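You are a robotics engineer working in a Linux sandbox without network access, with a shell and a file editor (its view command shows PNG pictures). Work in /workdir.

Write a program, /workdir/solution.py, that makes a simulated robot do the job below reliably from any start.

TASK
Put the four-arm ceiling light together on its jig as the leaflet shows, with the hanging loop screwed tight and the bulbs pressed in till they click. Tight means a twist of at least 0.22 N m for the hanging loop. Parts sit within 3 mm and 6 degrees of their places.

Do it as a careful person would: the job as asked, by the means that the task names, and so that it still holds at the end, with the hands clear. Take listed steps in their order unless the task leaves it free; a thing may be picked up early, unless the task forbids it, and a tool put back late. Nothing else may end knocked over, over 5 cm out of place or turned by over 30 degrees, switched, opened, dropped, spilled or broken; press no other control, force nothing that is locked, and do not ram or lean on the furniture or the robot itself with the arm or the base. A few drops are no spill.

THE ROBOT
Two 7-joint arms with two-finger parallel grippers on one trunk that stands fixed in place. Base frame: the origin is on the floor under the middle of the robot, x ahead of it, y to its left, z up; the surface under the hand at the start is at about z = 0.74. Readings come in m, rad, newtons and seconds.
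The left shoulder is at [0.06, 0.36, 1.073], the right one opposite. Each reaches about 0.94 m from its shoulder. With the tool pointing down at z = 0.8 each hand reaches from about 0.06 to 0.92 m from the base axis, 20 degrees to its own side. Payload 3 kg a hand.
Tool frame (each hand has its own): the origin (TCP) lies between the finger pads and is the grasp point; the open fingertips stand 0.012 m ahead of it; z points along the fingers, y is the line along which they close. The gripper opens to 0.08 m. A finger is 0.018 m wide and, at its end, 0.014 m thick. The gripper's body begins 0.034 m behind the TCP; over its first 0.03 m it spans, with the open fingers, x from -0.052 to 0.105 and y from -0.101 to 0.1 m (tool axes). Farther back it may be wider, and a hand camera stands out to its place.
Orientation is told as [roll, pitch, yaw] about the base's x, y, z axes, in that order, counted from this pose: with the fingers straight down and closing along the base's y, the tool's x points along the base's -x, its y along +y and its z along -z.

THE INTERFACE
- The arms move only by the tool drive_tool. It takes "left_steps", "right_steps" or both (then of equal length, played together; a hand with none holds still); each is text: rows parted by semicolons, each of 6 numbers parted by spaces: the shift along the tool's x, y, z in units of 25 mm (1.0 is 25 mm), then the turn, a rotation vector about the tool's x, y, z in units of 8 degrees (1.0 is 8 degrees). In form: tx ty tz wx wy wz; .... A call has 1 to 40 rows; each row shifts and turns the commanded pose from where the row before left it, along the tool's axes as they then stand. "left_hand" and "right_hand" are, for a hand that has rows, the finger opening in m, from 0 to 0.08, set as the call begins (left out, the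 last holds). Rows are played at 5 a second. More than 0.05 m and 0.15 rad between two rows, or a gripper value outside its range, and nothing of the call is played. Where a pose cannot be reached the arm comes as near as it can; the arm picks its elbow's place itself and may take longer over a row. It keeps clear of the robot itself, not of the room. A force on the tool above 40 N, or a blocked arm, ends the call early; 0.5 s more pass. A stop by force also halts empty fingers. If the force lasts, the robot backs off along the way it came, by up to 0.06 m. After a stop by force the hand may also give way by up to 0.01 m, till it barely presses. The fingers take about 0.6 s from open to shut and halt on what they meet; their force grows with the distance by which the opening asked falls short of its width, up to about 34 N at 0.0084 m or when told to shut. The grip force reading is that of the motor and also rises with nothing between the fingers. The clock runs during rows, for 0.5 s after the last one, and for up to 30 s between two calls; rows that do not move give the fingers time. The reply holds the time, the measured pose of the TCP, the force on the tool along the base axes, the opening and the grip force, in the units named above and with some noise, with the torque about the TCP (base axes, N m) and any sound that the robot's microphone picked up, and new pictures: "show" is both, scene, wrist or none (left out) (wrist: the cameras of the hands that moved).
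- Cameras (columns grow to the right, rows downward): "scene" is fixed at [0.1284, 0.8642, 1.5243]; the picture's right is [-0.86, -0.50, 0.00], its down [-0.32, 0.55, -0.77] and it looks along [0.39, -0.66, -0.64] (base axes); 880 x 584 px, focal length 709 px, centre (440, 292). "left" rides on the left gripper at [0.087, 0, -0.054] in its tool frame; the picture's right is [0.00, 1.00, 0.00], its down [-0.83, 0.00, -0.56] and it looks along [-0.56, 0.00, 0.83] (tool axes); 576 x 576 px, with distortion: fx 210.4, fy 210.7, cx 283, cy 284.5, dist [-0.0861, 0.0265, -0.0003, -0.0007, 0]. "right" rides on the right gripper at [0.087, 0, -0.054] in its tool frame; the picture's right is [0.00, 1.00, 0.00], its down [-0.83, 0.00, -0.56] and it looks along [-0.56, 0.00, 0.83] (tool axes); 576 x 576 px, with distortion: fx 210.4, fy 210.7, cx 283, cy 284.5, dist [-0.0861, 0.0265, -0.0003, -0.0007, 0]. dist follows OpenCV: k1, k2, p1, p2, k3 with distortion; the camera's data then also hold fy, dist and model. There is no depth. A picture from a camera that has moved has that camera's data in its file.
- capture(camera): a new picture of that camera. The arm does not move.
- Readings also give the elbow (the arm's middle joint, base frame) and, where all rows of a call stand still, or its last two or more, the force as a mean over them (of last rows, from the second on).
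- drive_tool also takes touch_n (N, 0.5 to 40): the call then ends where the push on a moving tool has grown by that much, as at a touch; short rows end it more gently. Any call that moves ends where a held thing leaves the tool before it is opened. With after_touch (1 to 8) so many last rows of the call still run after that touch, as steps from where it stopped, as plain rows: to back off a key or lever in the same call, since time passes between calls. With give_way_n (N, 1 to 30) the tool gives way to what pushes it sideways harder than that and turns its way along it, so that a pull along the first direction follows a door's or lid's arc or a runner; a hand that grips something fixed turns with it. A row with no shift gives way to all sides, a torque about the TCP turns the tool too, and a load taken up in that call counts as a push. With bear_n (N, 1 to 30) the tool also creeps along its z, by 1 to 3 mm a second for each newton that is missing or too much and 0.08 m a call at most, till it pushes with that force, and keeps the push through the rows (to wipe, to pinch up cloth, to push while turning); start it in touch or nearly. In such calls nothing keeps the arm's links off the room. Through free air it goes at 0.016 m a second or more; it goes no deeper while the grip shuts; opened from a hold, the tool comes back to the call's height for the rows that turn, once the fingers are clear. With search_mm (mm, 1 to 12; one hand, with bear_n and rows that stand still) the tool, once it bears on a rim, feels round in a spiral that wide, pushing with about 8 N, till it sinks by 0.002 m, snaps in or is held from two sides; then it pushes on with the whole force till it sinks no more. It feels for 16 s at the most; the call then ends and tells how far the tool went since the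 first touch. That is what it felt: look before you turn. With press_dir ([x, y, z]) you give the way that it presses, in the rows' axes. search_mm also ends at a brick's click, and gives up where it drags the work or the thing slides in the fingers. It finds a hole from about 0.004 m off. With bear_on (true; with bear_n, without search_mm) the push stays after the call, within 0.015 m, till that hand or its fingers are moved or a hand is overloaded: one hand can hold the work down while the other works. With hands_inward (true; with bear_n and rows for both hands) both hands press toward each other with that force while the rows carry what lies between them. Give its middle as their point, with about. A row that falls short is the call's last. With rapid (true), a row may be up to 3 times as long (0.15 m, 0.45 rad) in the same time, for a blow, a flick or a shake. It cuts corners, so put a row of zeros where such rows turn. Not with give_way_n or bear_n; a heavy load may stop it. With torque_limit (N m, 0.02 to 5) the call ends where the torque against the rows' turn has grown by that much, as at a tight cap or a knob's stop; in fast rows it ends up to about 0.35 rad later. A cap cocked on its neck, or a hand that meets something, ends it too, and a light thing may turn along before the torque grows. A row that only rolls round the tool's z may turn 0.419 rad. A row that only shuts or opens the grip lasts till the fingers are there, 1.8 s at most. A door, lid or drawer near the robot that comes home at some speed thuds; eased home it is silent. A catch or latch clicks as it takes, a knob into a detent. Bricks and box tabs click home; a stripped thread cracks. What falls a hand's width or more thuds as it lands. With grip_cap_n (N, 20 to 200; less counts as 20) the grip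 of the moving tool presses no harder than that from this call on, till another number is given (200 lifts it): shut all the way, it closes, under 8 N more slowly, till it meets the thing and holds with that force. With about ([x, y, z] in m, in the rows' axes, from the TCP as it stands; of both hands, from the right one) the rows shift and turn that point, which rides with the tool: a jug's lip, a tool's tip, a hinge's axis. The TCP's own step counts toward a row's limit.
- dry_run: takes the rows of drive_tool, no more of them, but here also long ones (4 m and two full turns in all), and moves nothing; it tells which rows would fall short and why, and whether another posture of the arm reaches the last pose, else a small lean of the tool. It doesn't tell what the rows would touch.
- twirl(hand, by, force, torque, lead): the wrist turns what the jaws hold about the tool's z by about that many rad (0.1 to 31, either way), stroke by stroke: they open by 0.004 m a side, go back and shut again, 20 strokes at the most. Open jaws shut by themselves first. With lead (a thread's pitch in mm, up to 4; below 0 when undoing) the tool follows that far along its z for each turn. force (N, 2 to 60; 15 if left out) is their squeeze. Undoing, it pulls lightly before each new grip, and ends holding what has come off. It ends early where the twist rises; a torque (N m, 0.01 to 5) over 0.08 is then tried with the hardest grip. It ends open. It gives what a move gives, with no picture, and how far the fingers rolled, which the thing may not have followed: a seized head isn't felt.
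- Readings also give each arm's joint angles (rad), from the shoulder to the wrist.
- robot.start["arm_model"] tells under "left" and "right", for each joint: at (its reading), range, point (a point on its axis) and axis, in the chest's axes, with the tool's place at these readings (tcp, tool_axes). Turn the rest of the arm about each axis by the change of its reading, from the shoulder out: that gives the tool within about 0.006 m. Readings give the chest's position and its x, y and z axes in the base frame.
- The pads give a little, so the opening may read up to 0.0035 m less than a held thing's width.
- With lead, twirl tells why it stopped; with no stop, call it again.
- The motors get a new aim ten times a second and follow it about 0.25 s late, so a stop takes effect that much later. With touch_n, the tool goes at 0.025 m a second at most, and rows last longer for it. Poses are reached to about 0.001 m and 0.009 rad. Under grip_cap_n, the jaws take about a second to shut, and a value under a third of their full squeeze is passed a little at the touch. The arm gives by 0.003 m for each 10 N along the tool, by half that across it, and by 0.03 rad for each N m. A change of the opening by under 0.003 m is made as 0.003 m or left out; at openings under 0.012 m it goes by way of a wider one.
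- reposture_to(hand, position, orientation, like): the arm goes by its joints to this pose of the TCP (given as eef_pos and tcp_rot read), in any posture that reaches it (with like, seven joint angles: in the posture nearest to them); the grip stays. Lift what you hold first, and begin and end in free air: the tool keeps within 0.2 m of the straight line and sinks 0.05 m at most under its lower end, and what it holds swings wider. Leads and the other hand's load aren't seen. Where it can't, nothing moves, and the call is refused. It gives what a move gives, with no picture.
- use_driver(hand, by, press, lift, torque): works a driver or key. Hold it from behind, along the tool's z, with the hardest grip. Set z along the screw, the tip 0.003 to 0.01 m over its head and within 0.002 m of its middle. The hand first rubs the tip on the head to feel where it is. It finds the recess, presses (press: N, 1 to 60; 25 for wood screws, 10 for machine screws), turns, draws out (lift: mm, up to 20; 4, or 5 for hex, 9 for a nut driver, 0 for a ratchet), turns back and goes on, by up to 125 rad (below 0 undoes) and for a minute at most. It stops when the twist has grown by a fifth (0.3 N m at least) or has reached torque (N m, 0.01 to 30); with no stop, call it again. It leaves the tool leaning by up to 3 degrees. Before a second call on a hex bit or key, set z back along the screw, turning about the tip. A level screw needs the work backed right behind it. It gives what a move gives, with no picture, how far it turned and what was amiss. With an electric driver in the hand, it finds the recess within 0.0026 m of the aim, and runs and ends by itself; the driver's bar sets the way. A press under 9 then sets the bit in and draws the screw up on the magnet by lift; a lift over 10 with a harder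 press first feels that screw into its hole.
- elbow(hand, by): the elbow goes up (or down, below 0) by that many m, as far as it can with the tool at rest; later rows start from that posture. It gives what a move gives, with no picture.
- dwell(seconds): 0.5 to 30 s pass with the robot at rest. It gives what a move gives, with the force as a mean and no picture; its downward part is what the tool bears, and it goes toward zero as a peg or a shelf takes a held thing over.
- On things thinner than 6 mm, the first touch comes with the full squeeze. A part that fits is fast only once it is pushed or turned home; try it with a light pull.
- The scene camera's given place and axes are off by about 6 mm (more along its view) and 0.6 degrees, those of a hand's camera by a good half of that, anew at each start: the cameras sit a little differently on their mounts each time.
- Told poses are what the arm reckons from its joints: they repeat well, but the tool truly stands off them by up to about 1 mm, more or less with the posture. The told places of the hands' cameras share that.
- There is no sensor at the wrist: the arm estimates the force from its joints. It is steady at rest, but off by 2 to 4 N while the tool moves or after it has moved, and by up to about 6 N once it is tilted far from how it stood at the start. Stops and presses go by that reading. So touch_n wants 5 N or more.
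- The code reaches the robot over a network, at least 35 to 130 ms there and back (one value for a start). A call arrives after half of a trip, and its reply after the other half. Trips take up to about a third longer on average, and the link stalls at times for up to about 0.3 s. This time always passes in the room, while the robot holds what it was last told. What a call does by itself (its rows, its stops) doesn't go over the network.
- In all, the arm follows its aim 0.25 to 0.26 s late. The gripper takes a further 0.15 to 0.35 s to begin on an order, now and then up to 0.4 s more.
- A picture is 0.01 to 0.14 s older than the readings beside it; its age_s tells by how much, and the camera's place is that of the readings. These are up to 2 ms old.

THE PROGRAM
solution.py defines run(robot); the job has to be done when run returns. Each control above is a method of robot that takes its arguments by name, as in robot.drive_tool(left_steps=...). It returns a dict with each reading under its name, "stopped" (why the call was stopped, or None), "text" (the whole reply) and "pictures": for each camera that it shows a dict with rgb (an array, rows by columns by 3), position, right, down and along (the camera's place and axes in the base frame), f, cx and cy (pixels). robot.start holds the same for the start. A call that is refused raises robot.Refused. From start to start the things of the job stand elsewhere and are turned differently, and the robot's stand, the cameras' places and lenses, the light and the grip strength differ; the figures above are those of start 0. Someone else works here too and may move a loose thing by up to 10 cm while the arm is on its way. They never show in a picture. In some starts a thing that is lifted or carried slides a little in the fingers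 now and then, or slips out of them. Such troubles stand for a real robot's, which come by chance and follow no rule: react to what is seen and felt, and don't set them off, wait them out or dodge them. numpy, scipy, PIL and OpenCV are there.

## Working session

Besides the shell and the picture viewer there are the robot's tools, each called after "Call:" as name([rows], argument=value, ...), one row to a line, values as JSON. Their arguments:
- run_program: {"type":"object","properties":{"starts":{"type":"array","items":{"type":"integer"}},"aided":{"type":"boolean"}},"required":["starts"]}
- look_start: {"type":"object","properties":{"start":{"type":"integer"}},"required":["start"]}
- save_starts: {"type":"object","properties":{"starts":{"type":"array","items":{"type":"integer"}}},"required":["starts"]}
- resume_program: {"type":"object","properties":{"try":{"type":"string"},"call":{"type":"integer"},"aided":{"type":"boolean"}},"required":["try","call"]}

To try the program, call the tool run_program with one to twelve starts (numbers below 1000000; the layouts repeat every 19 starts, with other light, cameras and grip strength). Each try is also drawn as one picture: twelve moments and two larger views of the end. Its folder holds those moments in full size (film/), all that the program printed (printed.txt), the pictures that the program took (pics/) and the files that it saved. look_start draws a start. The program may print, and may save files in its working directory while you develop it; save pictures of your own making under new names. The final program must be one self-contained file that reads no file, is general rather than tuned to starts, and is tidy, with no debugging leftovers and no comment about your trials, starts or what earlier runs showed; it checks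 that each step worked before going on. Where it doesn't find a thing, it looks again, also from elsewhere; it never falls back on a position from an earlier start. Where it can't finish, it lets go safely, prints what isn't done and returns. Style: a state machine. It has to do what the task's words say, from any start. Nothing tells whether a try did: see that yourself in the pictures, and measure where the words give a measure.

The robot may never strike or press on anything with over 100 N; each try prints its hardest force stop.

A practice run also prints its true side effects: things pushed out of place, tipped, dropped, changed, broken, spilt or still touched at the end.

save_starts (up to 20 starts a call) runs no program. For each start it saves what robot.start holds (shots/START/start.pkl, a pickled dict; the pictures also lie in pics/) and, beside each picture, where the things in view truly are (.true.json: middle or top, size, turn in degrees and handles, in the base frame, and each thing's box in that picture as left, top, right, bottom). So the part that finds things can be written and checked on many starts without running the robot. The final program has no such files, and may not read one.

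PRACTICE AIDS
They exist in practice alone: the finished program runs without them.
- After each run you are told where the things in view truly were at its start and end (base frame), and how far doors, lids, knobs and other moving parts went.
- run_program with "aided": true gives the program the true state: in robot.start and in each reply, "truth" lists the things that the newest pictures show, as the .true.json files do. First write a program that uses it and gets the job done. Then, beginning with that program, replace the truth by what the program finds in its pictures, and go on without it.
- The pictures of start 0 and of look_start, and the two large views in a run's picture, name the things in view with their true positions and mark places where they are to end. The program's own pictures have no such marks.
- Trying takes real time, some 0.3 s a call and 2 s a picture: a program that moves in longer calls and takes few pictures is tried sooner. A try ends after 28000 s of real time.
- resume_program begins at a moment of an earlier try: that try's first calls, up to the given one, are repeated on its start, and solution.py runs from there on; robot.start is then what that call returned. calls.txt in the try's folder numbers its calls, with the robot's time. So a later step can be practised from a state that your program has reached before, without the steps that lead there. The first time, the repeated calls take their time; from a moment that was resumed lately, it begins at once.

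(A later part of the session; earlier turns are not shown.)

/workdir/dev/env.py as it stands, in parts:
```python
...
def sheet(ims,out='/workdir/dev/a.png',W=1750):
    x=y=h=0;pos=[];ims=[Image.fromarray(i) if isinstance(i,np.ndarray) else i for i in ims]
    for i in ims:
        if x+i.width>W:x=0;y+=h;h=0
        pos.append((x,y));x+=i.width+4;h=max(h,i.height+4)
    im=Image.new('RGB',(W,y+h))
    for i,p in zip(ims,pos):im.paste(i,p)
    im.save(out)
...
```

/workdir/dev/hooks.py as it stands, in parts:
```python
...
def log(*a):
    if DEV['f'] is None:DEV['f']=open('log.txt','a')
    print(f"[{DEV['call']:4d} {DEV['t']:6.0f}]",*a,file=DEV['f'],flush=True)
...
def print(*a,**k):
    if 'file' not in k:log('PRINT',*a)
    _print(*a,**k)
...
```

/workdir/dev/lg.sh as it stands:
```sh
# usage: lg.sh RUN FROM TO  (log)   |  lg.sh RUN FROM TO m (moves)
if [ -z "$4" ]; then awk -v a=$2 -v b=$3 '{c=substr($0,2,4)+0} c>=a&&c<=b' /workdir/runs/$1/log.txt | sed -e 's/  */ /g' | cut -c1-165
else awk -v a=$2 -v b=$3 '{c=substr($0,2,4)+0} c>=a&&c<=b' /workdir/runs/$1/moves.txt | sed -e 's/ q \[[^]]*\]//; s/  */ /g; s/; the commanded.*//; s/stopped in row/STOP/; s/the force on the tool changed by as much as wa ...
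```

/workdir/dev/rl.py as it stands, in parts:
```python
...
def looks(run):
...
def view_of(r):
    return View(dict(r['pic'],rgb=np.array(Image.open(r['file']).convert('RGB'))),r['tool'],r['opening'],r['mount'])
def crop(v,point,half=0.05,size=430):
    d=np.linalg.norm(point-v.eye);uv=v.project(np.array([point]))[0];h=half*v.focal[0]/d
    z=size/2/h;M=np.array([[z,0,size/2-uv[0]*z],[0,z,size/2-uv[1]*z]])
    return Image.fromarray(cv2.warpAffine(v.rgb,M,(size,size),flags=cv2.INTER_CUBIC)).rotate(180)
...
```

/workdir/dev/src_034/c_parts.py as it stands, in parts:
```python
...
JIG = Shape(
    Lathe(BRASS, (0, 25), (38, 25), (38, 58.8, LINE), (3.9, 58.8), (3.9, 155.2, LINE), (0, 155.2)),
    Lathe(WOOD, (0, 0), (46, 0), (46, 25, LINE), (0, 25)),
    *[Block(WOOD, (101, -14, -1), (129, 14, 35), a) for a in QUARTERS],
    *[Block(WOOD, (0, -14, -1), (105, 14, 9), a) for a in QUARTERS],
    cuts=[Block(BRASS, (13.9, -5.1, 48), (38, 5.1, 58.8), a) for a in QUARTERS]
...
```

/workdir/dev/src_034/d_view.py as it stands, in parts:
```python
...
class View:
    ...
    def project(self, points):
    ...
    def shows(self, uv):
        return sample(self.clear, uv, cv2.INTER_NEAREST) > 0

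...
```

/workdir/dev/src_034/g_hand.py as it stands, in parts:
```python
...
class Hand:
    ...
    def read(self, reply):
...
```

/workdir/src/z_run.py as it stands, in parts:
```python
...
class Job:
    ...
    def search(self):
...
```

```bash
cd /workdir; cat dev/faults.txt; grep -c "PRINT injected" runs/035_start*/log.txt | tr '\n' ' '; echo; for s in 74 76 82; do echo "== $s"; tail -32 runs/035_start$s/log.txt | sed -e 's/  */ /g' | grep -v settle | cut -c1-150 | tail -16; done
```

```text
dict(ARM=.15,COLUMN=.4,LOOP=.6,DISH=.15,TUBE=.15,BULB=.15,seed=35)
runs/035_start72/log.txt:4 runs/035_start73/log.txt:7 runs/035_start74/log.txt:2 runs/035_start75/log.txt:2 runs/035_start76/log.txt:2 runs/035_start77/log.txt:5 runs/035_start78/log.txt:6 runs/035_start79/log.txt:5 runs/035_start80/log.txt:5 runs/035_start81/log.txt:3 runs/035_start82/log.txt:5 runs/035_start83/log.txt:7 
== 74
[ 385 1279] DISH [780.8 48.8 811.7] 0.72 tilt 0
[ 385 1279] BULB [ 468.2 -160.6 751.8] 0.67 tilt 95
[ 385 1279] BULB [750.8 -75.9 751.3] 0.67 tilt 94
[ 385 1279] BULB [ 666.2 -316.3 752.7] 0.67 tilt 95
[ 385 1279] BULB [ 856.9 -193.6 752.7] 0.68 tilt 93
[ 385 1279] TUBE [473.9 -0.5 760.6] 0.72 tilt 0
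[ 385 1279] TUBE [689.3 24.2 760.6] 0.74 tilt 0
[ 385 1279] TUBE [671. -43.3 760.6] 0.76 tilt 0
[ 385 1279] TUBE [497.9 306.4 760.6] 0.78 tilt 0
[ 385 1279] COLUMN [700.1 130.3 840.9] 0.74 tilt 0
[ 385 1279] LOOP [699.8 131. 907.8] 0.66 tilt 0
[ 385 1279] DISH [773.9 138.7 747.1] 0.72 tilt 0
[ 385 1279] CHOOSE
[ 385 1279] FINISH
[ 391 1320] PRINT Not done: 1 x dish not fitted; 4 x candle tube not fitted; 4 x bulb not fitted.
[ 391 1320] END real 1161 cpu 113 mem 303
== 76
[ 201 765] DISH [615. -40.5 747.1] 0.62 tilt 0
[ 201 765] DISH [ 559.5 -205.9 747.1] 0.63 tilt 0
[ 201 765] DISH [772.7 -92.6 747.1] 0.63 tilt 0
[ 201 765] BULB [ 827.4 -336.4 752.4] 0.65 tilt 91
[ 201 765] BULB [ 717.7 -186. 752.2] 0.69 tilt 85
[ 201 765] BULB [ 882. -139.2 752.4] 0.64 tilt 93
[ 201 765] TUBE [ 552.7 -373.2 760.6] 0.59 tilt 0
[ 201 765] TUBE [472.7 179.7 760.6] 0.62 tilt 0
[ 201 765] TUBE [565.4 111.3 760.6] 0.63 tilt 0
[ 201 765] TUBE [ 574.5 -274.3 760.6] 0.60 tilt 0
[ 201 765] BULB [379.7 78.8 753.4] 0.66 tilt 95
[ 201 765] ARM [659.3 120.8 758.1] 0.59 tilt 83
[ 201 765] CHOOSE
[ 201 765] FINISH
[ 207 805] PRINT Not done: 1 x arm not fitted; 1 x column not fitted; 1 x hanging loop not fitted; 4 x dish not fitted; 4 x candle tube not fitted; 4 
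[ 207 805] END real 818 cpu 125 mem 297
== 82
[ 716 2283] DISH [728.8 95.1 811.2] 0.64 tilt 0
[ 716 2283] DISH [570.2 261.4 811.4] 0.49 tilt 1
[ 716 2283] BULB [570.5 260.6 869.4] 0.78 tilt 1
[ 716 2283] BULB [568.3 99.8 869.1] 0.65 tilt 0
[ 716 2283] TUBE [569.7 261.3 828.5] 0.57 tilt 2
[ 716 2283] TUBE [567.8 100.2 829.4] 0.54 tilt 0
[ 716 2283] TUBE [730.9 97.9 828.7] 0.56 tilt 1
[ 716 2283] LOOP [650.1 179.3 908. ] 0.70 tilt 0
[ 716 2283] DISH [731.7 259.9 811.5] 0.65 tilt 0
[ 716 2283] TUBE [731.9 259.2 829.4] 0.59 tilt 0
[ 716 2283] BULB [730.9 97.5 869. ] 0.62 tilt 1
[ 716 2283] BULB [701. 204.9 768.4] 0.79 tilt 20
[ 716 2283] CHOOSE
[ 716 2283] FINISH
[ 722 2324] PRINT Not done: 1 x bulb not fitted.
[ 722 2324] END real 1887 cpu 221 mem 299
```

```bash
cd /workdir; cat > dev/v6.py <<'EOF'
exec(open('/workdir/dev/rl.py').read())
ims=[]
for run,last,p in (('035_start74',385,(.774,.138,.76)),('035_start76',201,(.659,.121,.76)),('035_start82',716,(.701,.205,.768))):
  L=looks(run);p=np.array(p)
  cs=[c for c in L if c<=last][-28:]
  vs=sorted(((np.linalg.norm(L[c]['pic']['position']-p),c) for c in cs))
  used=[]
  for d,c in vs:
    v=view_of(L[c])
    if v.shows(v.project(p[None]))[0] and all(np.linalg.norm(v.eye-u)>.05 for u in used) and len(used)<4:
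        used.append(v.eye);ims.append(crop(v,p,0.11,400))
sheet(ims,W=1620)
EOF
python dev/v6.py
```

```text
(no output)
```

View /workdir/dev/a.png

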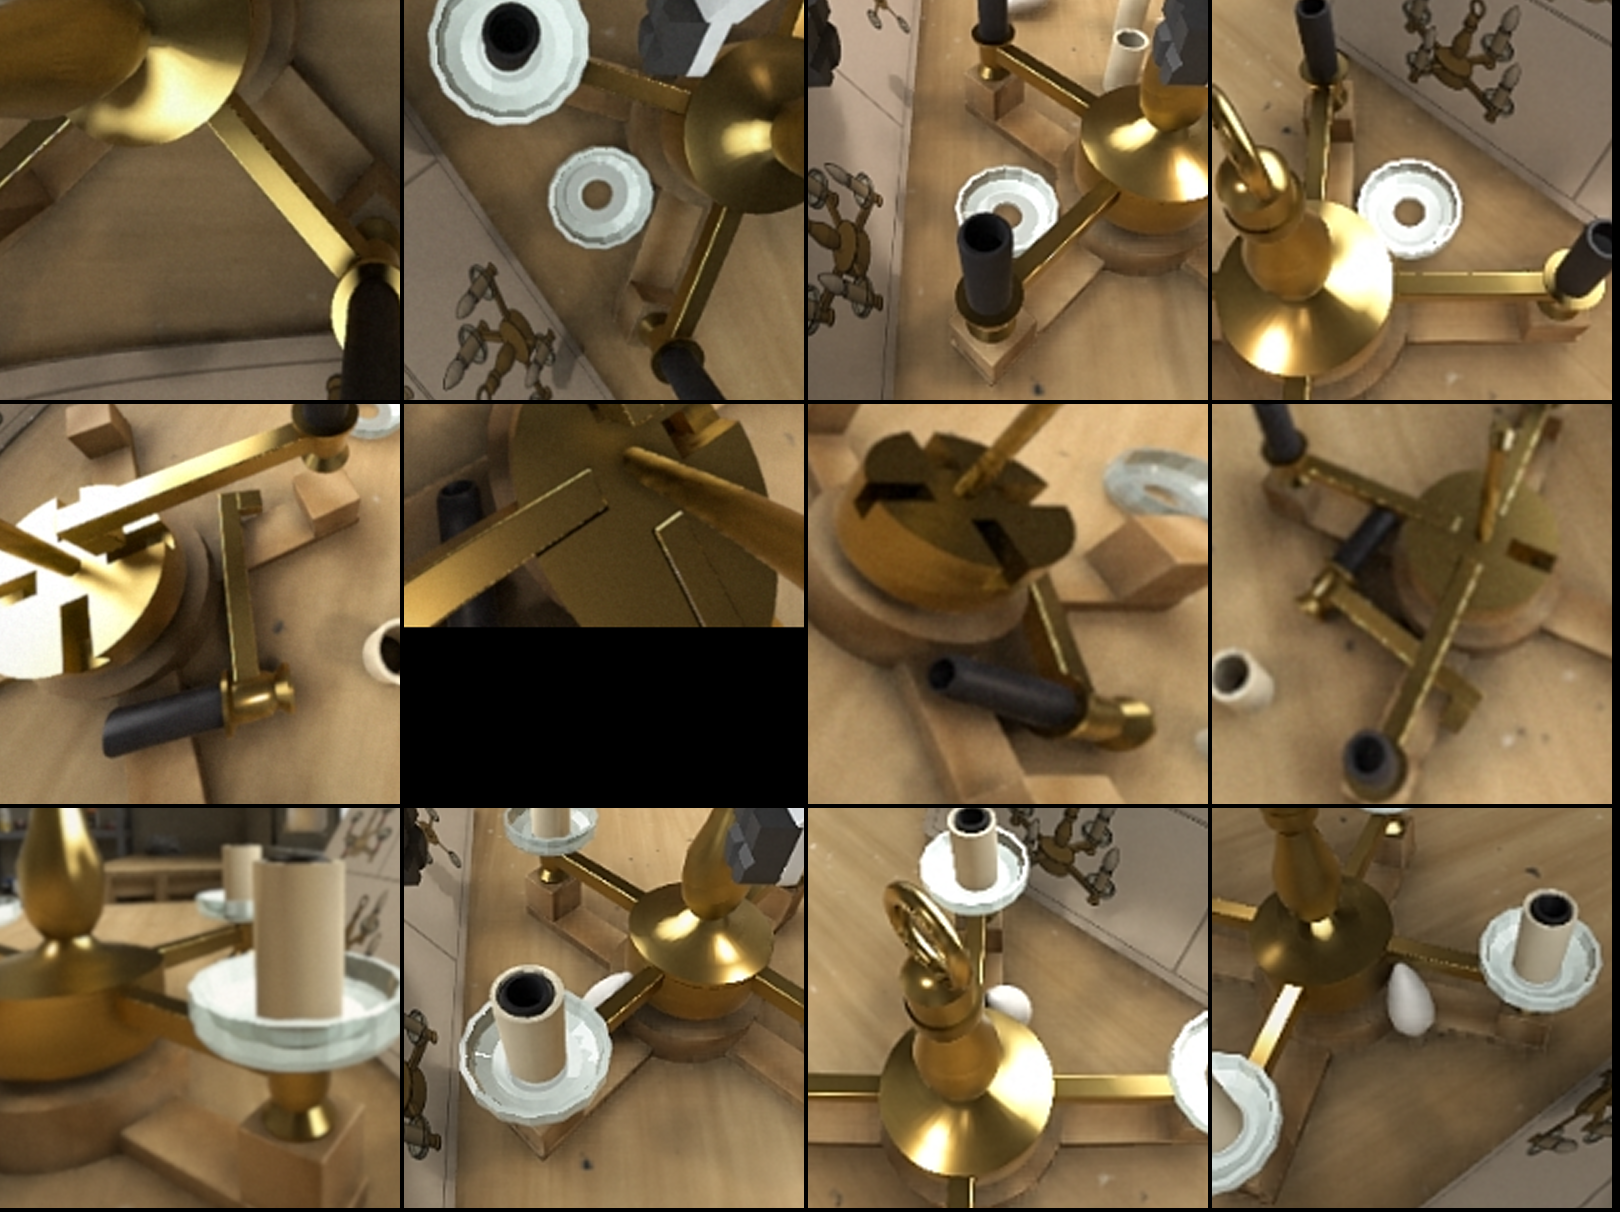

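```bash
cd /workdir; cat src/h_space.py; sed -n 1,279p src/i_plan.py
```

```text
# -------------------------------------------------------------- free space

CELL = 2 * MM
MAP_LOW, MAP_HIGH = np.array([0.28, -0.92]), np.array([1.12, 0.92])
MARGINS = np.array([0, 2, 4, 6, 10, 16, 24]) * MM
CARD_SLOPE = 2.4    # a leaflet leans back: its rise for each unit behind its foot
SILL = 0.985        # from this far ahead on, the window sill may overhang the bench


def disc(radius):
    return cv2.getStructuringElement(cv2.MORPH_ELLIPSE, (2 * radius + 1,) * 2)


def cells_of(points):
    """Indices into the flattened maps of the bench."""
    rows, columns = np.rint((MAP_HIGH - MAP_LOW) / CELL).astype(int)
    i = np.clip((points[..., 0] - MAP_LOW[0]) / CELL + 0.5, 0, rows - 1).astype(np.int32)
    return i * columns + np.clip((points[..., 1] - MAP_LOW[1]) / CELL + 0.5, 0, columns - 1).astype(np.int32)


def map_clutter(views, known):
    """Two maps of the bench: the heights of the things of unknown shape, and where the bench is bare."""
    def layers(things, heights):
        depths = [view.free_depth(things) for view in views]
        return agreement(views, depths, MAP_LOW, MAP_HIGH - CELL, heights, 2 * CELL)

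    def opened(mask):
        return cv2.morphologyEx(np.uint8(mask), cv2.MORPH_OPEN, np.ones((3, 3))) > 0

    _, in_view = next(layers([], [0.0]))
    ground, _ = next(layers(known, [4 * MM]))
    standing = opened((ground[..., 3] > 65) | (in_view < 0.1))
    bare = ~standing & (cv2.blur(ground[..., BLACK], (5, 5)) < 100)
    across = MAP_LOW[1] + np.arange(bare.shape[1]) * 2 * CELL
    bare &= (across < max(thing.middle[1] for thing in known)) & (across > min(thing.middle[1] for thing in known))
    top = np.zeros(standing.shape, np.float32)
    heights = np.array([4, 14, 24, 34, 46, 60, 80, 100, 120, 140, 165, 190, 220, 250, 280, 300]) * MM
    for (mean, weights), above in zip(layers(known, heights[:-1]), heights[1:]):
        foreign = np.where(weights < 0.1, 255, mean[..., 3])
        standing = opened(standing & (foreign > 100))
        top[standing & (foreign > 170)] = above
    top = cv2.morphologyEx(top, cv2.MORPH_OPEN, np.ones((3, 3)))
    _, _, boxes, _ = cv2.connectedComponentsWithStats(np.uint8(opened(ground[..., 3] > 120))[:180])
    for column, row, wide, deep, _ in boxes[1:]:
        if wide * 2 * CELL > 0.25 and deep * 2 * CELL > 0.04 and row > 25:
            area = slice(row - 2, None), slice(column, column + wide)
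            card = ground[area][..., 3] > 120
            foot = ndimage.grey_opening(np.pad(opened(card).argmax(0), 20, constant_values=len(card)), 21)[20:-20]
            behind = (np.arange(len(card))[:, None] - foot + 0.5) * 2 * CELL
            top[area] = np.clip(behind * CARD_SLOPE, 0, heights[-1])
    top[0] = 0
    top = cv2.dilate(top, np.ones((3, 3)))
    ahead = MAP_LOW[0] + np.arange(len(top)) * 2 * CELL
    top = np.maximum(top, np.float32(np.interp(ahead, [SILL + 0.06, SILL + 0.08], [0.075, 0.3]) * (ahead > SILL))[:, None])
    return [np.kron(coarse, np.ones((2, 2), coarse.dtype)) for coarse in (top, bare)]


def box_points(low, high, step):
    return Block(WOOD, low, high).surface(step * MM).astype(np.float32)


def ball_points(radius, count):
    height = np.linspace(-1, 1, count)
    angle = np.arange(count) * math.pi * (3 - math.sqrt(5))
    ring = np.sqrt(1 - height ** 2)
    return radius * np.c_[ring * np.cos(angle), ring * np.sin(angle), height]


@functools.lru_cache
def finger_points(opening):
    """Points on the surface of both fingers, in the tool frame."""
    sections = finger_sections(opening)
    weights = [[(1 - a) * (1 - b), (1 - a) * b, a * b, a * (1 - b)]
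               for a in np.linspace(0, 1, 6) for b in np.linspace(0, 1, 5)]
    rim = np.array([w for w in weights if min(w) == 0])
    shares = np.linspace(0, 1, 5)[1:, None, None, None, None]
    slices = (sections[:, :-1] * (1 - shares) + sections[:, 1:] * shares).reshape(-1, 4, 3)
    return np.vstack([*(weights @ sections[:, 0]), *(rim @ slices)]).astype(np.float32)


HAND_POINTS = np.vstack([
    box_points((-21, -102, -70), (21, 102, -34), 6),        # the gripper's body
    box_points((-24, -101, -160), (24, 101, -70), 10),
    box_points((-26, -50, -65), (26, 50, -36), 8),
    box_points((-32, -40, -105), (32, 40, -65), 10),
    box_points((-54, -18, -84), (-26, 18, -44), 7),         # its plug
    box_points((32, -8, -98), (76, 8, -70), 7),             # the camera's bracket
    box_points((76, -15, -85), (114, 15, -48), 7),          # the camera
    *[circle(48 * MM, -depth * MM, 12 * MM)[0].astype(np.float32) for depth in range(104, 200, 12)]])
LINK_POINTS = ball_points(48 * MM, 40).astype(np.float32)
LEEWAY = 0.06       # rad that the joints stay from their limits
OTHER_ARM = np.array([(0.06, 0.36), (0.30, 0.60)])      # its shoulder and its parked hand


class Terrain:
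    """A map of heights.  What is clear of it can also be lifted straight up."""

    def __init__(self, clutter, things):
        top = np.where(clutter > 0, BENCH + clutter, 0).astype(np.float32)
        for thing in things:
            points = apply(thing.place, thing.shape.points)
            np.maximum.at(top.reshape(-1), cells_of(points), points[:, 2])
        top = cv2.morphologyEx(top, cv2.MORPH_CLOSE, np.ones((3, 3)))
        self.top = top
        self.grown = [cv2.dilate(top, disc(round(margin / CELL))).ravel() + np.float32(margin) for margin in MARGINS]

    def room(self, points):
        """The margin that each set of points keeps from everything on the bench; below 0 if none."""
        cells, heights = cells_of(points), points[..., 2]
        room, going = np.full(len(points), -1.0), np.arange(len(points))
        for margin, top in zip(MARGINS, self.grown):
            going = going[(heights[going] > top[cells[going]]).all(1)]
            room[going] = margin
        return room


def carried(tools, points):
    """Points of the tool frame at many poses of the tool."""
    tools = tools.astype(np.float32)
    return points.astype(np.float32) @ tools[:, :3, :3].transpose(0, 2, 1) + tools[:, None, :3, 3]


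def tightness(room):
    return np.where(room < 0, np.inf, (6 * MM / (room + 2 * MM)) ** 2)


def crowding(tools, terrain, near=None, seats=None, lean=66 * DEG):
    """How little room the hand has at each pose.

    near: the fingers and their load, in the tool frame.
    seats: for each pose, the spot on the light round which the parts are made to pass the hand.
    lean: how far the hand may lean from the vertical."""
    cost = np.where(tools[:, 2, 2] <= -math.cos(lean), 0.0, np.inf)
    for which in np.array_split(np.arange(len(tools)), len(tools) // 200 + 1):
        if near is not None:
            cost[which] += tightness(terrain.room(carried(tools[which], near)))
        which = which[cost[which] < np.inf]
        body = carried(tools[which], HAND_POINTS)
        if seats is not None:
            body[np.linalg.norm(body[..., :2] - seats[which, None, :2].astype(np.float32), axis=-1) < 36 * MM, 2] = 9
        cost[which] += np.where(body[..., 2].min(1) > BENCH + 4 * MM, 2 * tightness(terrain.room(body)), np.inf)
    return cost


def links_clear(chain, postures, terrain, berth):
    """Whether the links of an arm keep off the bench and the things on it, and give the other arm a berth."""
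    tools, joints, _ = chain.forward(postures)
    flange, wrist, elbow = tools[:, :3, 3] - 0.2 * tools[:, :3, 2], joints[:, 5], joints[:, 3]
    middles = np.stack([flange, *[wrist + (elbow - wrist) * k / 5 for k in range(4)]], 1)
    links = (middles[:, :, None].astype(np.float32) + LINK_POINTS).reshape(len(postures), -1, 3)
    clear = (terrain.room(links) == MARGINS[-1]) & (links[..., 2].min(1) > BENCH + 0.03)
    for spot in OTHER_ARM * [1, -np.sign(chain.points[0, 1])]:
        clear &= np.linalg.norm(middles[..., :2] - spot, axis=-1).min(1) > berth
    return clear


def strain(hand, tools, terrain, costs):
    """Adds to the costs of poses how near the joints come to their limits, and how often the hand has failed there.

    Rules out those where a link is in the way."""
    going, total = np.flatnonzero(costs < np.inf), np.full(len(tools), np.inf)
    if len(going):
        angles, leeway = hand.chain.solve(tools[going])
        clear = (leeway > LEEWAY) & links_clear(hand.chain, angles, terrain, 0.3)
        total[going[clear]] = costs[going[clear]] + (0.15 / leeway[clear]) ** 2
    for failed in hand.failures:
        total += 3 * (np.abs(tools - failed) < [0.3, 0.3, 0.3, 0.015]).all((1, 2))
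    return total


def route(chain, start, end, terrain, near):
    """Poses that lead up from start, across as low as is safe, and down to end; or None."""
    floor = max(min(start[2, 3], end[2, 3]), BENCH + 0.07)
    heights = np.arange(floor, max(floor + 0.01, BENCH + 0.43), 0.035)
    ends = [pose(np.r_[tool[:2, 3], max(height, tool[2, 3])], tool[:3, :3]) for tool in (start, end) for height in heights]
    angles, leeway = (each.reshape(2, len(heights), -1) for each in chain.solve(ends))
    if leeway[1, 0, 0] < 0:
        return None
    least = np.minimum(leeway[:, 0, 0] - 0.01, LEEWAY)
    best, best_cost = None, np.inf
    for k, height in enumerate(heights):
        tops = [np.flatnonzero(np.cumprod(leeway[side, :k + 1, 0] > least[side]))[-1] for side in (0, 1)]
        first, last = angles[0, tops[0]], angles[1, tops[1]]
        middle = chain.forward((first + last)[None] / 2)[0][0]
        middle[2, 3] = max(middle[2, 3], height)
        for pull in (0, 0.15):
            via, via_leeway = chain.solve([shifted(middle, -pull * level(heading(middle[:3, 3] - chain.points[0])))])
            if via_leeway[0] < max(least.min(), 0):
                continue
            postures = np.vstack([np.linspace(a, b, math.ceil(np.abs(b - a) @ JOINT_STEPS) + 2)
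                                  for a, b in ((first, via[0]), (via[0], last))])
            path = chain.forward(postures)[0]
            nearest_limit = max(min(leeway[0, tops[0], 0], via_leeway[0], leeway[1, tops[1], 0]), LEEWAY)
            cost = crowding(path, terrain, near, lean=math.pi).max() + (0.15 / nearest_limit) ** 2
            cost += 1.5 * (height - floor) + 2 * pull
            over_bench = carried(path, near)[..., 2].min() > BENCH + 0.015
            if cost < best_cost and over_bench and links_clear(chain, postures, terrain, 0.26).all():
                best, best_cost = [ends[tops[0]], *path[1:-1], ends[len(heights) + tops[1]], end], cost
        if best_cost < 1.5 * (height - floor) + 0.45:
            break
    return best


def lowered(hand, path, terrain, near):
    """The same route as low over the bench as is safe, so that a load cannot fall far."""
    drops = np.arange(0, 0.3, 0.012)
    tools = np.array([shifted(tool, -Z * drop) for tool in path[:-1] for drop in drops])
    costs = crowding(tools, terrain, near, lean=math.pi)
    costs[(costs > 0.23) | (carried(tools, near)[..., 2].min(1) < BENCH + 0.025)] = np.inf
    costs = strain(hand, tools, terrain, costs).reshape(-1, len(drops))
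    safe = (costs < np.inf) & (costs < costs[:, :1] + 0.3)
    points = tools[::len(drops), :3, 3]
    heights = ndimage.maximum_filter1d(points[:, 2] - drops[np.cumprod(safe[:, 1:], 1).sum(1)], 3)
    heights = (heights - 0.025 * np.abs(np.subtract.outer(*[np.arange(len(points))] * 2))).max(1)
    return [shifted(tool, Z * min(height - tool[2, 3], 0)) for tool, height in zip(path, heights)] + path[-1:]


JOINT_STEPS = np.array([22, 18, 0, 14, 7, 7, 7])    # poses on a route for each rad of a joint


# ---------------------------------------------------------------- planning

class Grip:
    """A way to hold a part, in millimetres and degrees.

    along, out, aside: where the tool stands: along the part's axis, along its x, and along the line of closing.
    skew: by how much the fingers are turned from closing square across a lying part.
    tips: how far they stay over the bench at least.
    flat: whether they must close square to the plane of a standing part.
    fits: whether the part can be put on the light like this, or only be moved."""

    def __init__(self, along, width, pitch, gap, cost, fits, out=0, aside=0, skew=0, tips=2, flat=False):
        self.point, self.width, self.aside, self.tips = np.array([out, 0, along]) * MM, width * MM, aside * MM, tips * MM
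        self.pitch, self.skew, self.cost, self.fits, self.flat = pitch * DEG, skew * DEG, cost, fits, flat
        self.opening = min(self.width + 2 * gap * MM, 0.08)

    def tool(self, place, yaw):
        rotation = tool_rotation(yaw, self.pitch)
        if stands(place):
            rotation = turn(turn_onto(Z, place[:3, 2])) @ rotation
        point = apply(place, self.point) + rotation[:, 1] * self.aside
        lowest = BENCH + self.tips - (finger_sections(self.opening)[:, 0] @ rotation[2]).min()
        return pose(np.r_[point[:2], max(point[2], lowest)], rotation)

    def tools(self, place):
        if stands(place) and not self.flat:
            return [self.tool(place, yaw) for yaw in YAWS]
        yaw = heading(place[:3, 0 if stands(place) else 2]) + self.skew
        return [self.tool(place, yaw), self.tool(place, yaw + math.pi)]

    def trouble(self, tool, thing, terrain):
        """What a pose costs over its crowding.  The fingertips must reach under the middle of a lying part."""
        under = np.inf if stands(thing.place) else apply(thing.place, self.point)[2] - BENCH - self.tips
        return 0.0 if under > 3.5 * MM else 8.0 if under > 2 * MM else np.inf

    def follow(self, tool, before, place):
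        """The pose of the tool that was planned for one place of the part, for a place near it."""
        axis = 0 if stands(before) else 2
        return self.tool(place, yaw_of(tool) + heading(place[:3, axis]) - heading(before[:3, axis]))

    def backed_off(self, tool, by):
        """A pose on the way by which the hand comes."""
        return shifted(tool, Z * by)


class Pinch(Grip):
    """The last resort for a part in any attitude: the hand comes along its own axis, from any side."""

    def __init__(self, shape, along, width, out=0, spins=range(0, 360, 15), lay=np.eye(3)):
        super().__init__(along, width, 0, 6, 7, False, out, tips=1)
        self.shape = shape
        self.rotations = lay @ np.array([tool_rotation(spin * DEG, pitch) for spin in spins for pitch in YAWS])

    def tools(self, place):
        rotations = place[:3, :3] @ self.rotations
        rotations = rotations[(rotations[:, 2, 2] < -0.5) & (np.abs(rotations[:, 2, 1]) < 0.6)]
        point = apply(place, self.point)
        tips = (rotations[:, 2] @ finger_sections(self.opening).reshape(-1, 3).T).min(1)
        raised = np.maximum(BENCH + self.tips - tips - point[2], 0)[:, None]
        on_pads = (np.abs(raised * rotations[:, 2]) < [11 * MM, 3 * MM, 11 * MM]).all(1)
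        tools = [pose(origin, rotation) for origin, rotation in zip(point + Z * raised[on_pads], rotations[on_pads])]
        return np.reshape([tool for tool in tools if self.passes(inverse(tool) @ place)], (-1, 4, 4))

    def passes(self, hold):
        """Whether the open hand slides over the part without touching it."""
        x, y, z = apply(hold, self.shape.points).T
        fingers = (np.abs(x) < 13 * MM) & (np.abs(y) > self.opening / 2 - MM) & (z < 15 * MM)
        return not np.any(fingers | (z < np.where(np.abs(x) < 29 * MM, -31 * MM, -41 * MM)))

    def trouble(self, tool, thing, terrain):
        way = np.array([self.backed_off(tool, HOVER * share) for share in (0.25, 0.5, 1)])
        return crowding(way, terrain, finger_points(self.opening)).max()

    def follow(self, tool, before, place):
        return place @ inverse(before) @ tool

    def backed_off(self, tool, by):
        return tool @ pose(-Z * by)


class Drag(Grip):
    """No grip at all: the shut fingertips press on top of a low part to drag it."""

    def __init__(self):
        super().__init__(0, 0, 0, 0, 5, False)

    def tools(self, top):
        tips, tools = finger_sections(0)[:, 0].reshape(-1, 3), []
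        for rotation in [tool_rotation(yaw, pitch * DEG) for yaw in YAWS for pitch in LEANS]:
            corners = tips @ rotation.T
            tools.append(pose(top - corners[corners[:, 2] < corners[:, 2].min() + MM].mean(0), rotation))
        return np.array(tools)

    def follow(self, tool, before, place):
        return shifted(tool, (place - before)[:3, 3])


HOVER = 0.07    # the distance from which a part is measured before it is taken
LEANS = (0, -20, 20, -35, 35, 45)
SLIGHT = (0, -12, 12)
YAWS = np.arange(24) * 15 * DEG


def grips(along, width, cost=0.0, pitches=LEANS, fitting=(), **how):
    """Grips at several pitches, with wide and narrow gaps between the open fingers and the part."""
    upright = fitting[0] if fitting else 0
    return [Grip(along, width, pitch, gap, cost + extra + 0.4 * ((pitch - upright * (pitch in fitting)) / 35) ** 2,
                 pitch in fitting, **how)
            for pitch in pitches for gap, extra in ((7, 0), (3.5, 0.8), (2, 2.5))]


def mirrored(along, width, cost, pitches=LEANS, aside=0, skew=0, square=0, tips=2):
    return [grip for sign in (-1, 1)
            for grip in grips(along, width, cost, pitches, aside=sign * aside, skew=square + sign * skew, tips=tips)]


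STANDING_GRIPS = {
    ARM: (grips(66, 16.9, fitting=LEANS)
          + [grip for out in (-45, -75) for grip in grips(19, 9, 3, out=out, flat=True)]),      # by the bar
    COLUMN: grips(79, 24, fitting=LEANS),
    LOOP: grips(40, 6, fitting=LEANS, flat=True),
    DISH: (grips(17, 57.4, fitting=LEANS)
           + grips(0, 57.4, 1.5, tips=10)                   # over a leg of the jig
           + mirrored(0, 4.5, 3, SLIGHT, aside=26.5, tips=10)),     # by the wall
    TUBE: grips(34, 23.5, fitting=LEANS) + grips(47, 23.5, 1.5, (0, -20, 20))}
LYING_GRIPS = {
    ARM: (grips(62, 16.9, fitting=(45,)) + mirrored(62, 24, 2, skew=25)
          + [grip for out in (-35, -55, -75) for grip in grips(18.7, 11, 2, out=out, skew=90, tips=1)]),
    COLUMN: grips(42, 33.6, 0, (*LEANS, 55), (55, 45)) + grips(80, 24, 1.5, (45,), (45,)),
    DISH: grips(10, 57.4, fitting=(45,)),
    TUBE: grips(30, 23.5, fitting=(45,)) + grips(20.6, 41.2, 1.5, skew=90),
    LOOP: (grips(8, 20.9, fitting=(45,)) + mirrored(6, 25, 1.5, skew=25)
           + grips(3, 20.9, 1) + grips(-2, 20.9, 2) + mirrored(0, 25, 2.5, skew=25)     # by the foot of its nut
           + grips(4, 20.9, 3, tips=10) + mirrored(4, 25, 4, skew=25, tips=10)
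           + grips(31.7, 32.2, 2, SLIGHT, tips=1) + mirrored(31.7, 32.2, 2, SLIGHT, skew=35, tips=1)    # by the ring
           + grips(24, 47.8, 3, skew=90, tips=1)),          # end to end
    BULB: (grips(29, 24.8, fitting=(45, 35)) + mirrored(28, 31, 1.5, skew=25) + grips(27, 24.8, 3, tips=10)
           + grips(3, 9.4, 2)                               # by the cap
           + grips(29.2, 58.5, 2.5, skew=90) + mirrored(29.2, 58.5, 4, skew=10, square=90)
           + mirrored(29.2, 73, 5, aside=7, square=90) + mirrored(29.2, 73, 5, aside=7, skew=10, square=90)
           + mirrored(29.2, 73, 5, aside=7, skew=-10, square=90))}


PINCHES = [Pinch(ARM, 66, 16.9), Pinch(ARM, 45, 16.9),
           *[Pinch(ARM, 18.7, 11, out, range(0, 360, 90), turn(Y * math.pi / 2)) for out in (-30, -50, -70)],
           Pinch(COLUMN, 79, 24), Pinch(COLUMN, 42, 33.6), Pinch(COLUMN, 1.5, 76),
           Pinch(LOOP, 7, 20.9), Pinch(LOOP, 31.7, 32.2, spins=range(0, 360, 90)),
           Pinch(DISH, 6, 57.4), Pinch(DISH, 13, 57.4),
           *[Pinch(TUBE, along, 23.5) for along in (8, 20, 33)], Pinch(BULB, 28, 24.8), Pinch(BULB, 7, 9.4)]


def stands(place):
    return place[2, 2] > 0.7


def flipped(place):
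    return place[2, 2] < -0.7


def grips_for(shape, place):
    usual = {} if flipped(place) else STANDING_GRIPS if stands(place) else LYING_GRIPS
    return usual.get(shape, []) + [pinch for pinch in PINCHES if pinch.shape is shape]


class Move:
    """A plan to take a thing with a hand and to put it at a goal: on a seat of the light, or aside.

    With a taker, the thing is handed over on the way, and that hand puts it at the goal."""

    def __init__(self, cost=np.inf, thing=None, hand=None, grip=None, tool=None, goal=None, seat=None, taker=None):
        self.cost, self.thing, self.hand, self.grip, self.tool = cost, thing, hand, grip, tool
        self.goal, self.seat, self.taker = goal, seat, taker

    @property
    def hold(self):
        """The pose of the thing in the tool frame."""
        return inverse(self.tool) @ self.thing.place


def cheapest(moves):
    return min([Move(), *moves], key=lambda move: move.cost)


def takes(hands, thing, terrain, fitting=False, enough=0.0):
    """The ways in which the hands can take a thing, the best first.

    Grips that cost more in themselves than one already found, by over enough, are left out."""
    choice, moves = [grip for grip in grips_for(thing.shape, thing.place) if grip.fits or not fitting], []
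    for tier in sorted({int(grip.cost) for grip in choice}):
        if cheapest(moves).cost + enough < tier:
            break
        batch = [(grip, np.array(grip.tools(thing.place))) for grip in choice if int(grip.cost) == tier]
        used = [grip for grip, tools in batch for _ in tools]
        costs = np.concatenate([grip.cost + crowding(tools, terrain, finger_points(grip.opening)) for grip, tools in batch])
        tools = np.vstack([tools for _, tools in batch])
        for k in np.flatnonzero(costs < np.inf):
            costs[k] += used[k].trouble(tools[k], thing, terrain)
        for hand in hands:
            totals = strain(hand, tools, terrain, costs + 0.25 * hand.parked)
            moves += [Move(cost, thing, hand, grip, tool) for cost, grip, tool in zip(totals, used, tools) if cost < np.inf]
    return sorted(moves, key=lambda move: move.cost)


def distinct(moves, count):
    """The first moves that differ in their hand or in how the thing sits in it, apart from a round thing's turn."""
    chosen = []
    for move in moves:
        axes = slice(0 if move.thing.shape is ARM else 2, 3)
        if len(chosen) < count and all(other.hand is not move.hand or np.abs(other.hold - move.hold)[:3, axes].max() > 0.1
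                                       for other in chosen):
            chosen.append(move)
    return chosen


def best_seating(hand, shape, holds, seats, terrain):
    """Of all holds (with their costs), seats and turns on them the least awkward: its cost, hold, goal and seat."""
    spins = [pose(rotation=turn(Z * yaw)) for yaw in ([0] if shape is ARM else YAWS)]
    ways = [(k, seat.place @ spin, seat) for k in range(len(holds)) for seat in seats for spin in spins]
    tools = np.array([goal @ inverse(holds[k][1]) for k, goal, _ in ways])
    costs = crowding(tools, terrain, seats=np.array([goal[:3, 3] for _, goal, _ in ways]))
    costs = strain(hand, tools, terrain, costs + [holds[k][0] for k, _, _ in ways])
    return costs.min(), *ways[costs.argmin()]


def plan_fitting(hands, thing, seats, terrain):
    """The best move that takes a thing straight to one of the seats."""
    best, options = Move(), takes(hands, thing, terrain, True, 2)
    if thing.shape is ARM:
        for move in options:
            move.cost += 2.5 * (move.hold[0, 0] > 0.55)     # its bar would be hidden behind the fingers
    options = distinct(sorted(options, key=lambda move: move.cost), 80 if thing.shape is ARM else 8)
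    for hand in hands:
        own = [move for move in options if move.hand is hand and move.cost < best.cost]
        if own:
            cost, k, goal, seat = best_seating(hand, thing.shape, [(m.cost, m.hold) for m in own], seats, terrain)
            best = cheapest([best, Move(cost, thing, hand, own[k].grip, own[k].tool, goal, seat)])
    return best


def open_spots(terrain, bare, radius, middle):
    """Spots of the bare bench with room for a thing of this radius, the roomiest and nearest first."""
    room = cv2.distanceTransform(np.uint8(np.pad(bare & (terrain.top == 0), 1)), cv2.DIST_L2, 5)[1:-1, 1:-1] * CELL
    spots = MAP_LOW + np.argwhere(np.ones_like(room[::10, ::10])) * 10 * CELL
    room = room[::10, ::10].ravel() - radius
    worth = np.where(room > 0.025, np.minimum(room, 0.07) - 0.06 * np.linalg.norm(spots - middle[:2], axis=1), -np.inf)
    chosen = []
    while len(chosen) < 16 and worth.max() > -np.inf:
        chosen.append(spots[worth.argmax()])
        worth[np.linalg.norm(spots - chosen[-1], axis=1) < 0.085] = -np.inf
    return chosen


def equal_holds(take):
    """The hold of a take; for a pinched round part those turns of it in which the fingers close along its x."""
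    if not isinstance(take.grip, Pinch) or take.thing.shape not in ROUND:
        return [take.hold]
    return [take.hold @ pose(rotation=turn(Z * (heading(take.hold[1]) + half))) for half in (0, math.pi)]


def plan_aside(hands, thing, seats, terrain, later_terrain, bare):
    """The best move that sets a thing down where it can be taken later and fitted to one of the seats."""
    options, best = distinct(takes(hands, thing, terrain, enough=2), 16), Move()
    spots = open_spots(later_terrain, bare, thing.shape.radius, thing.middle) if options else []
    for rest in [rest for rest in RESTS if rest.shape is thing.shape and rest.slack <= 1 and spots]:
        places = np.array([rest.at(spot, yaw) for spot in spots for yaw in YAWS[::2]])
        if stands(thing.place) and not stands(places[0]):
            continue
        later = cost_from(hands, thing.shape, places, seats, later_terrain) + np.linalg.norm(places[:, :2, 3] - thing.middle[:2], axis=1)
        for take, hold in [(take, hold) for take in options for hold in equal_holds(take)]:
            tools, fingers = places @ inverse(hold), finger_points(take.grip.opening)
            if take.cost + later.min() + 0.3 < best.cost and apply(tools[0], fingers)[:, 2].min() > BENCH - 0.012:
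                costs = strain(take.hand, tools, terrain, take.cost + later + crowding(tools, terrain, fingers))
                goal = tools[costs.argmin()] @ take.hold
                best = cheapest([best, Move(costs.min(), thing, take.hand, take.grip, take.tool, goal)])
    return best
```

```bash
cd /workdir; cat > dev/drops.py <<'EOF'
import sys,glob,re,numpy as np
def vec(s):return np.array([float(x) for x in s.split()])
for pre in sys.argv[1:]:
  for f in sorted(glob.glob(f'/workdir/runs/{pre}*/log.txt')):
    L=open(f).read().split('\n');jig=None;mv=None;inj=None
    M={int(l[1:5]):l for l in open(f.replace('log.txt','moves.txt'))}
    for i,l in enumerate(L):
        m=re.search(r'\]\s+JIG \[([^\]]*)\]',l)
        if m and jig is None:jig=vec(m[1])[:2]
        m=re.search(r'MOVE (\w+) (\w+) \[([^\]]*)\].*-> (\w+) \[([^\]]*)\]',l)
        if m:mv=m;inj=False
        if 'injected drop' in l:inj=True
        if 'slipped out' in l or 'not seen on' in l:
            c=int(l[1:5]);p=vec(re.search(r'-> \[([^\]]*)\]',M[c])[1])
            fo=[x for x in L[i:i+400] if re.search(rf'(found|tumbled) {mv[2]}',x)]
            q=re.search(r'\[ *([-\d. ,]*)\]',fo[0][13:]) if fo else None
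            q=vec(q[1].replace(',',' ')) if q else np.full(3,np.nan)
            print(f.split('/')[-2],c,'inj' if inj else 'NAT',mv[2].ljust(6),mv[4].ljust(5),'from',(vec(mv[3])[:2]-jig).round(),'to',(vec(mv[5])[:2]-jig).round(),'at',(p[:2]-jig).round(),round(p[2]-740),'r',round(np.linalg.norm(p[:2]-jig)),'landed',(q[:2]-jig).round(),'r %.0f'%np.linalg.norm(q[:2]-jig))
EOF
python dev/drops.py 035 | sed -e 's/  */ /g; s/\.//g' | awk '{print $NF, $0}' | sort -n | cut -d' ' -f2- | head -24
```

```text
035_start76 86 inj ARM SEAT from [-114 90] to [-81 -81] at [-64 49] 143 r 81 landed [-37 -7] r 37
035_start74 316 inj DISH SEAT from [ -37 -252] to [81 81] at [75 18] 175 r 77 landed [74 8] r 75
035_start79 68 inj TUBE ASIDE from [ 43 -92] to [-210 -39] at [ 4 -70] 157 r 70 landed [ 14 -73] r 75
035_start77 103 inj TUBE ASIDE from [ -65 -107] to [ 80 -250] at [ -48 -117] 94 r 126 landed [-41 -87] r 96
035_start73 164 inj ARM SEAT from [-20 343] to [81 81] at [82 99] 142 r 128 landed [48 88] r 100
035_start76 53 inj BULB ASIDE from [ 31 -138] to [-291 -49] at [ -19 -101] 71 r 103 landed [ -12 -103] r 104
035_start82 205 inj LOOP ASIDE from [ 36 107] to [-31 324] at [ 18 141] 93 r 142 landed [ 19 106] r 108
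035_start82 159 NAT LOOP SEAT from [-58 150] to [0 0] at [-50 130] 89 r 139 landed [ 29 106] r 110
035_start73 250 inj COLUMN SEAT from [-197 55] to [0 0] at [-133 34] 162 r 138 landed [-111 11] r 112
035_start72 634 NAT BULB SEAT from [-318 132] to [-81 81] at [-78 84] 173 r 114 landed [-79 81] r 113
035_start80 385 inj DISH SEAT from [ -26 -144] to [81 81] at [ 4 -105] 137 r 105 landed [ -1 -113] r 113
035_start82 662 inj BULB SEAT from [-172 -299] to [81 81] at [63 35] 199 r 72 landed [132 56] r 143
035_start80 167 inj LOOP ASIDE from [-42 137] to [-102 190] at [-34 120] 48 r 125 landed [-45 138] r 145
035_start80 329 inj DISH SEAT from [ 24 -222] to [-81 -81] at [ -39 -128] 133 r 134 landed [ -26 -144] r 146
035_start80 199 inj LOOP SEAT from [-93 209] to [0 0] at [-41 96] 126 r 104 landed [-45 145] r 152
035_start72 465 inj TUBE SEAT from [ -55 -134] to [-81 -81] at [ -56 -131] 138 r 142 landed [ -83 -133] r 157
035_start79 180 inj ARM SEAT from [-96 187] to [-81 -81] at [-111 114] 181 r 159 landed [-83 154] r 175
035_start82 477 inj TUBE SEAT from [ -89 -305] to [ 81 -81] at [ 7 -214] 73 r 214 landed [ 1 -176] r 176
035_start73 100 inj ARM SEAT from [105 115] to [-81 81] at [ 63 136] 125 r 150 landed [137 118] r 181
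035_start81 400 inj TUBE SEAT from [-121 179] to [-81 81] at [-84 90] 161 r 123 landed [-147 119] r 189
035_start78 135 inj ARM SEAT from [-54 127] to [ 81 -81] at [-93 107] 195 r 142 landed [-51 185] r 192
035_start83 169 inj COLUMN SEAT from [ 73 300] to [0 0] at [ 61 178] 138 r 188 landed [ 63 190] r 201
035_start73 232 inj COLUMN SEAT from [-298 106] to [0 0] at [-197 65] 116 r 207 landed [-197 55] r 204
035_start77 412 inj DISH SEAT from [ 99 192] to [81 81] at [ 98 173] 106 r 199 landed [ 98 181] r 206
```

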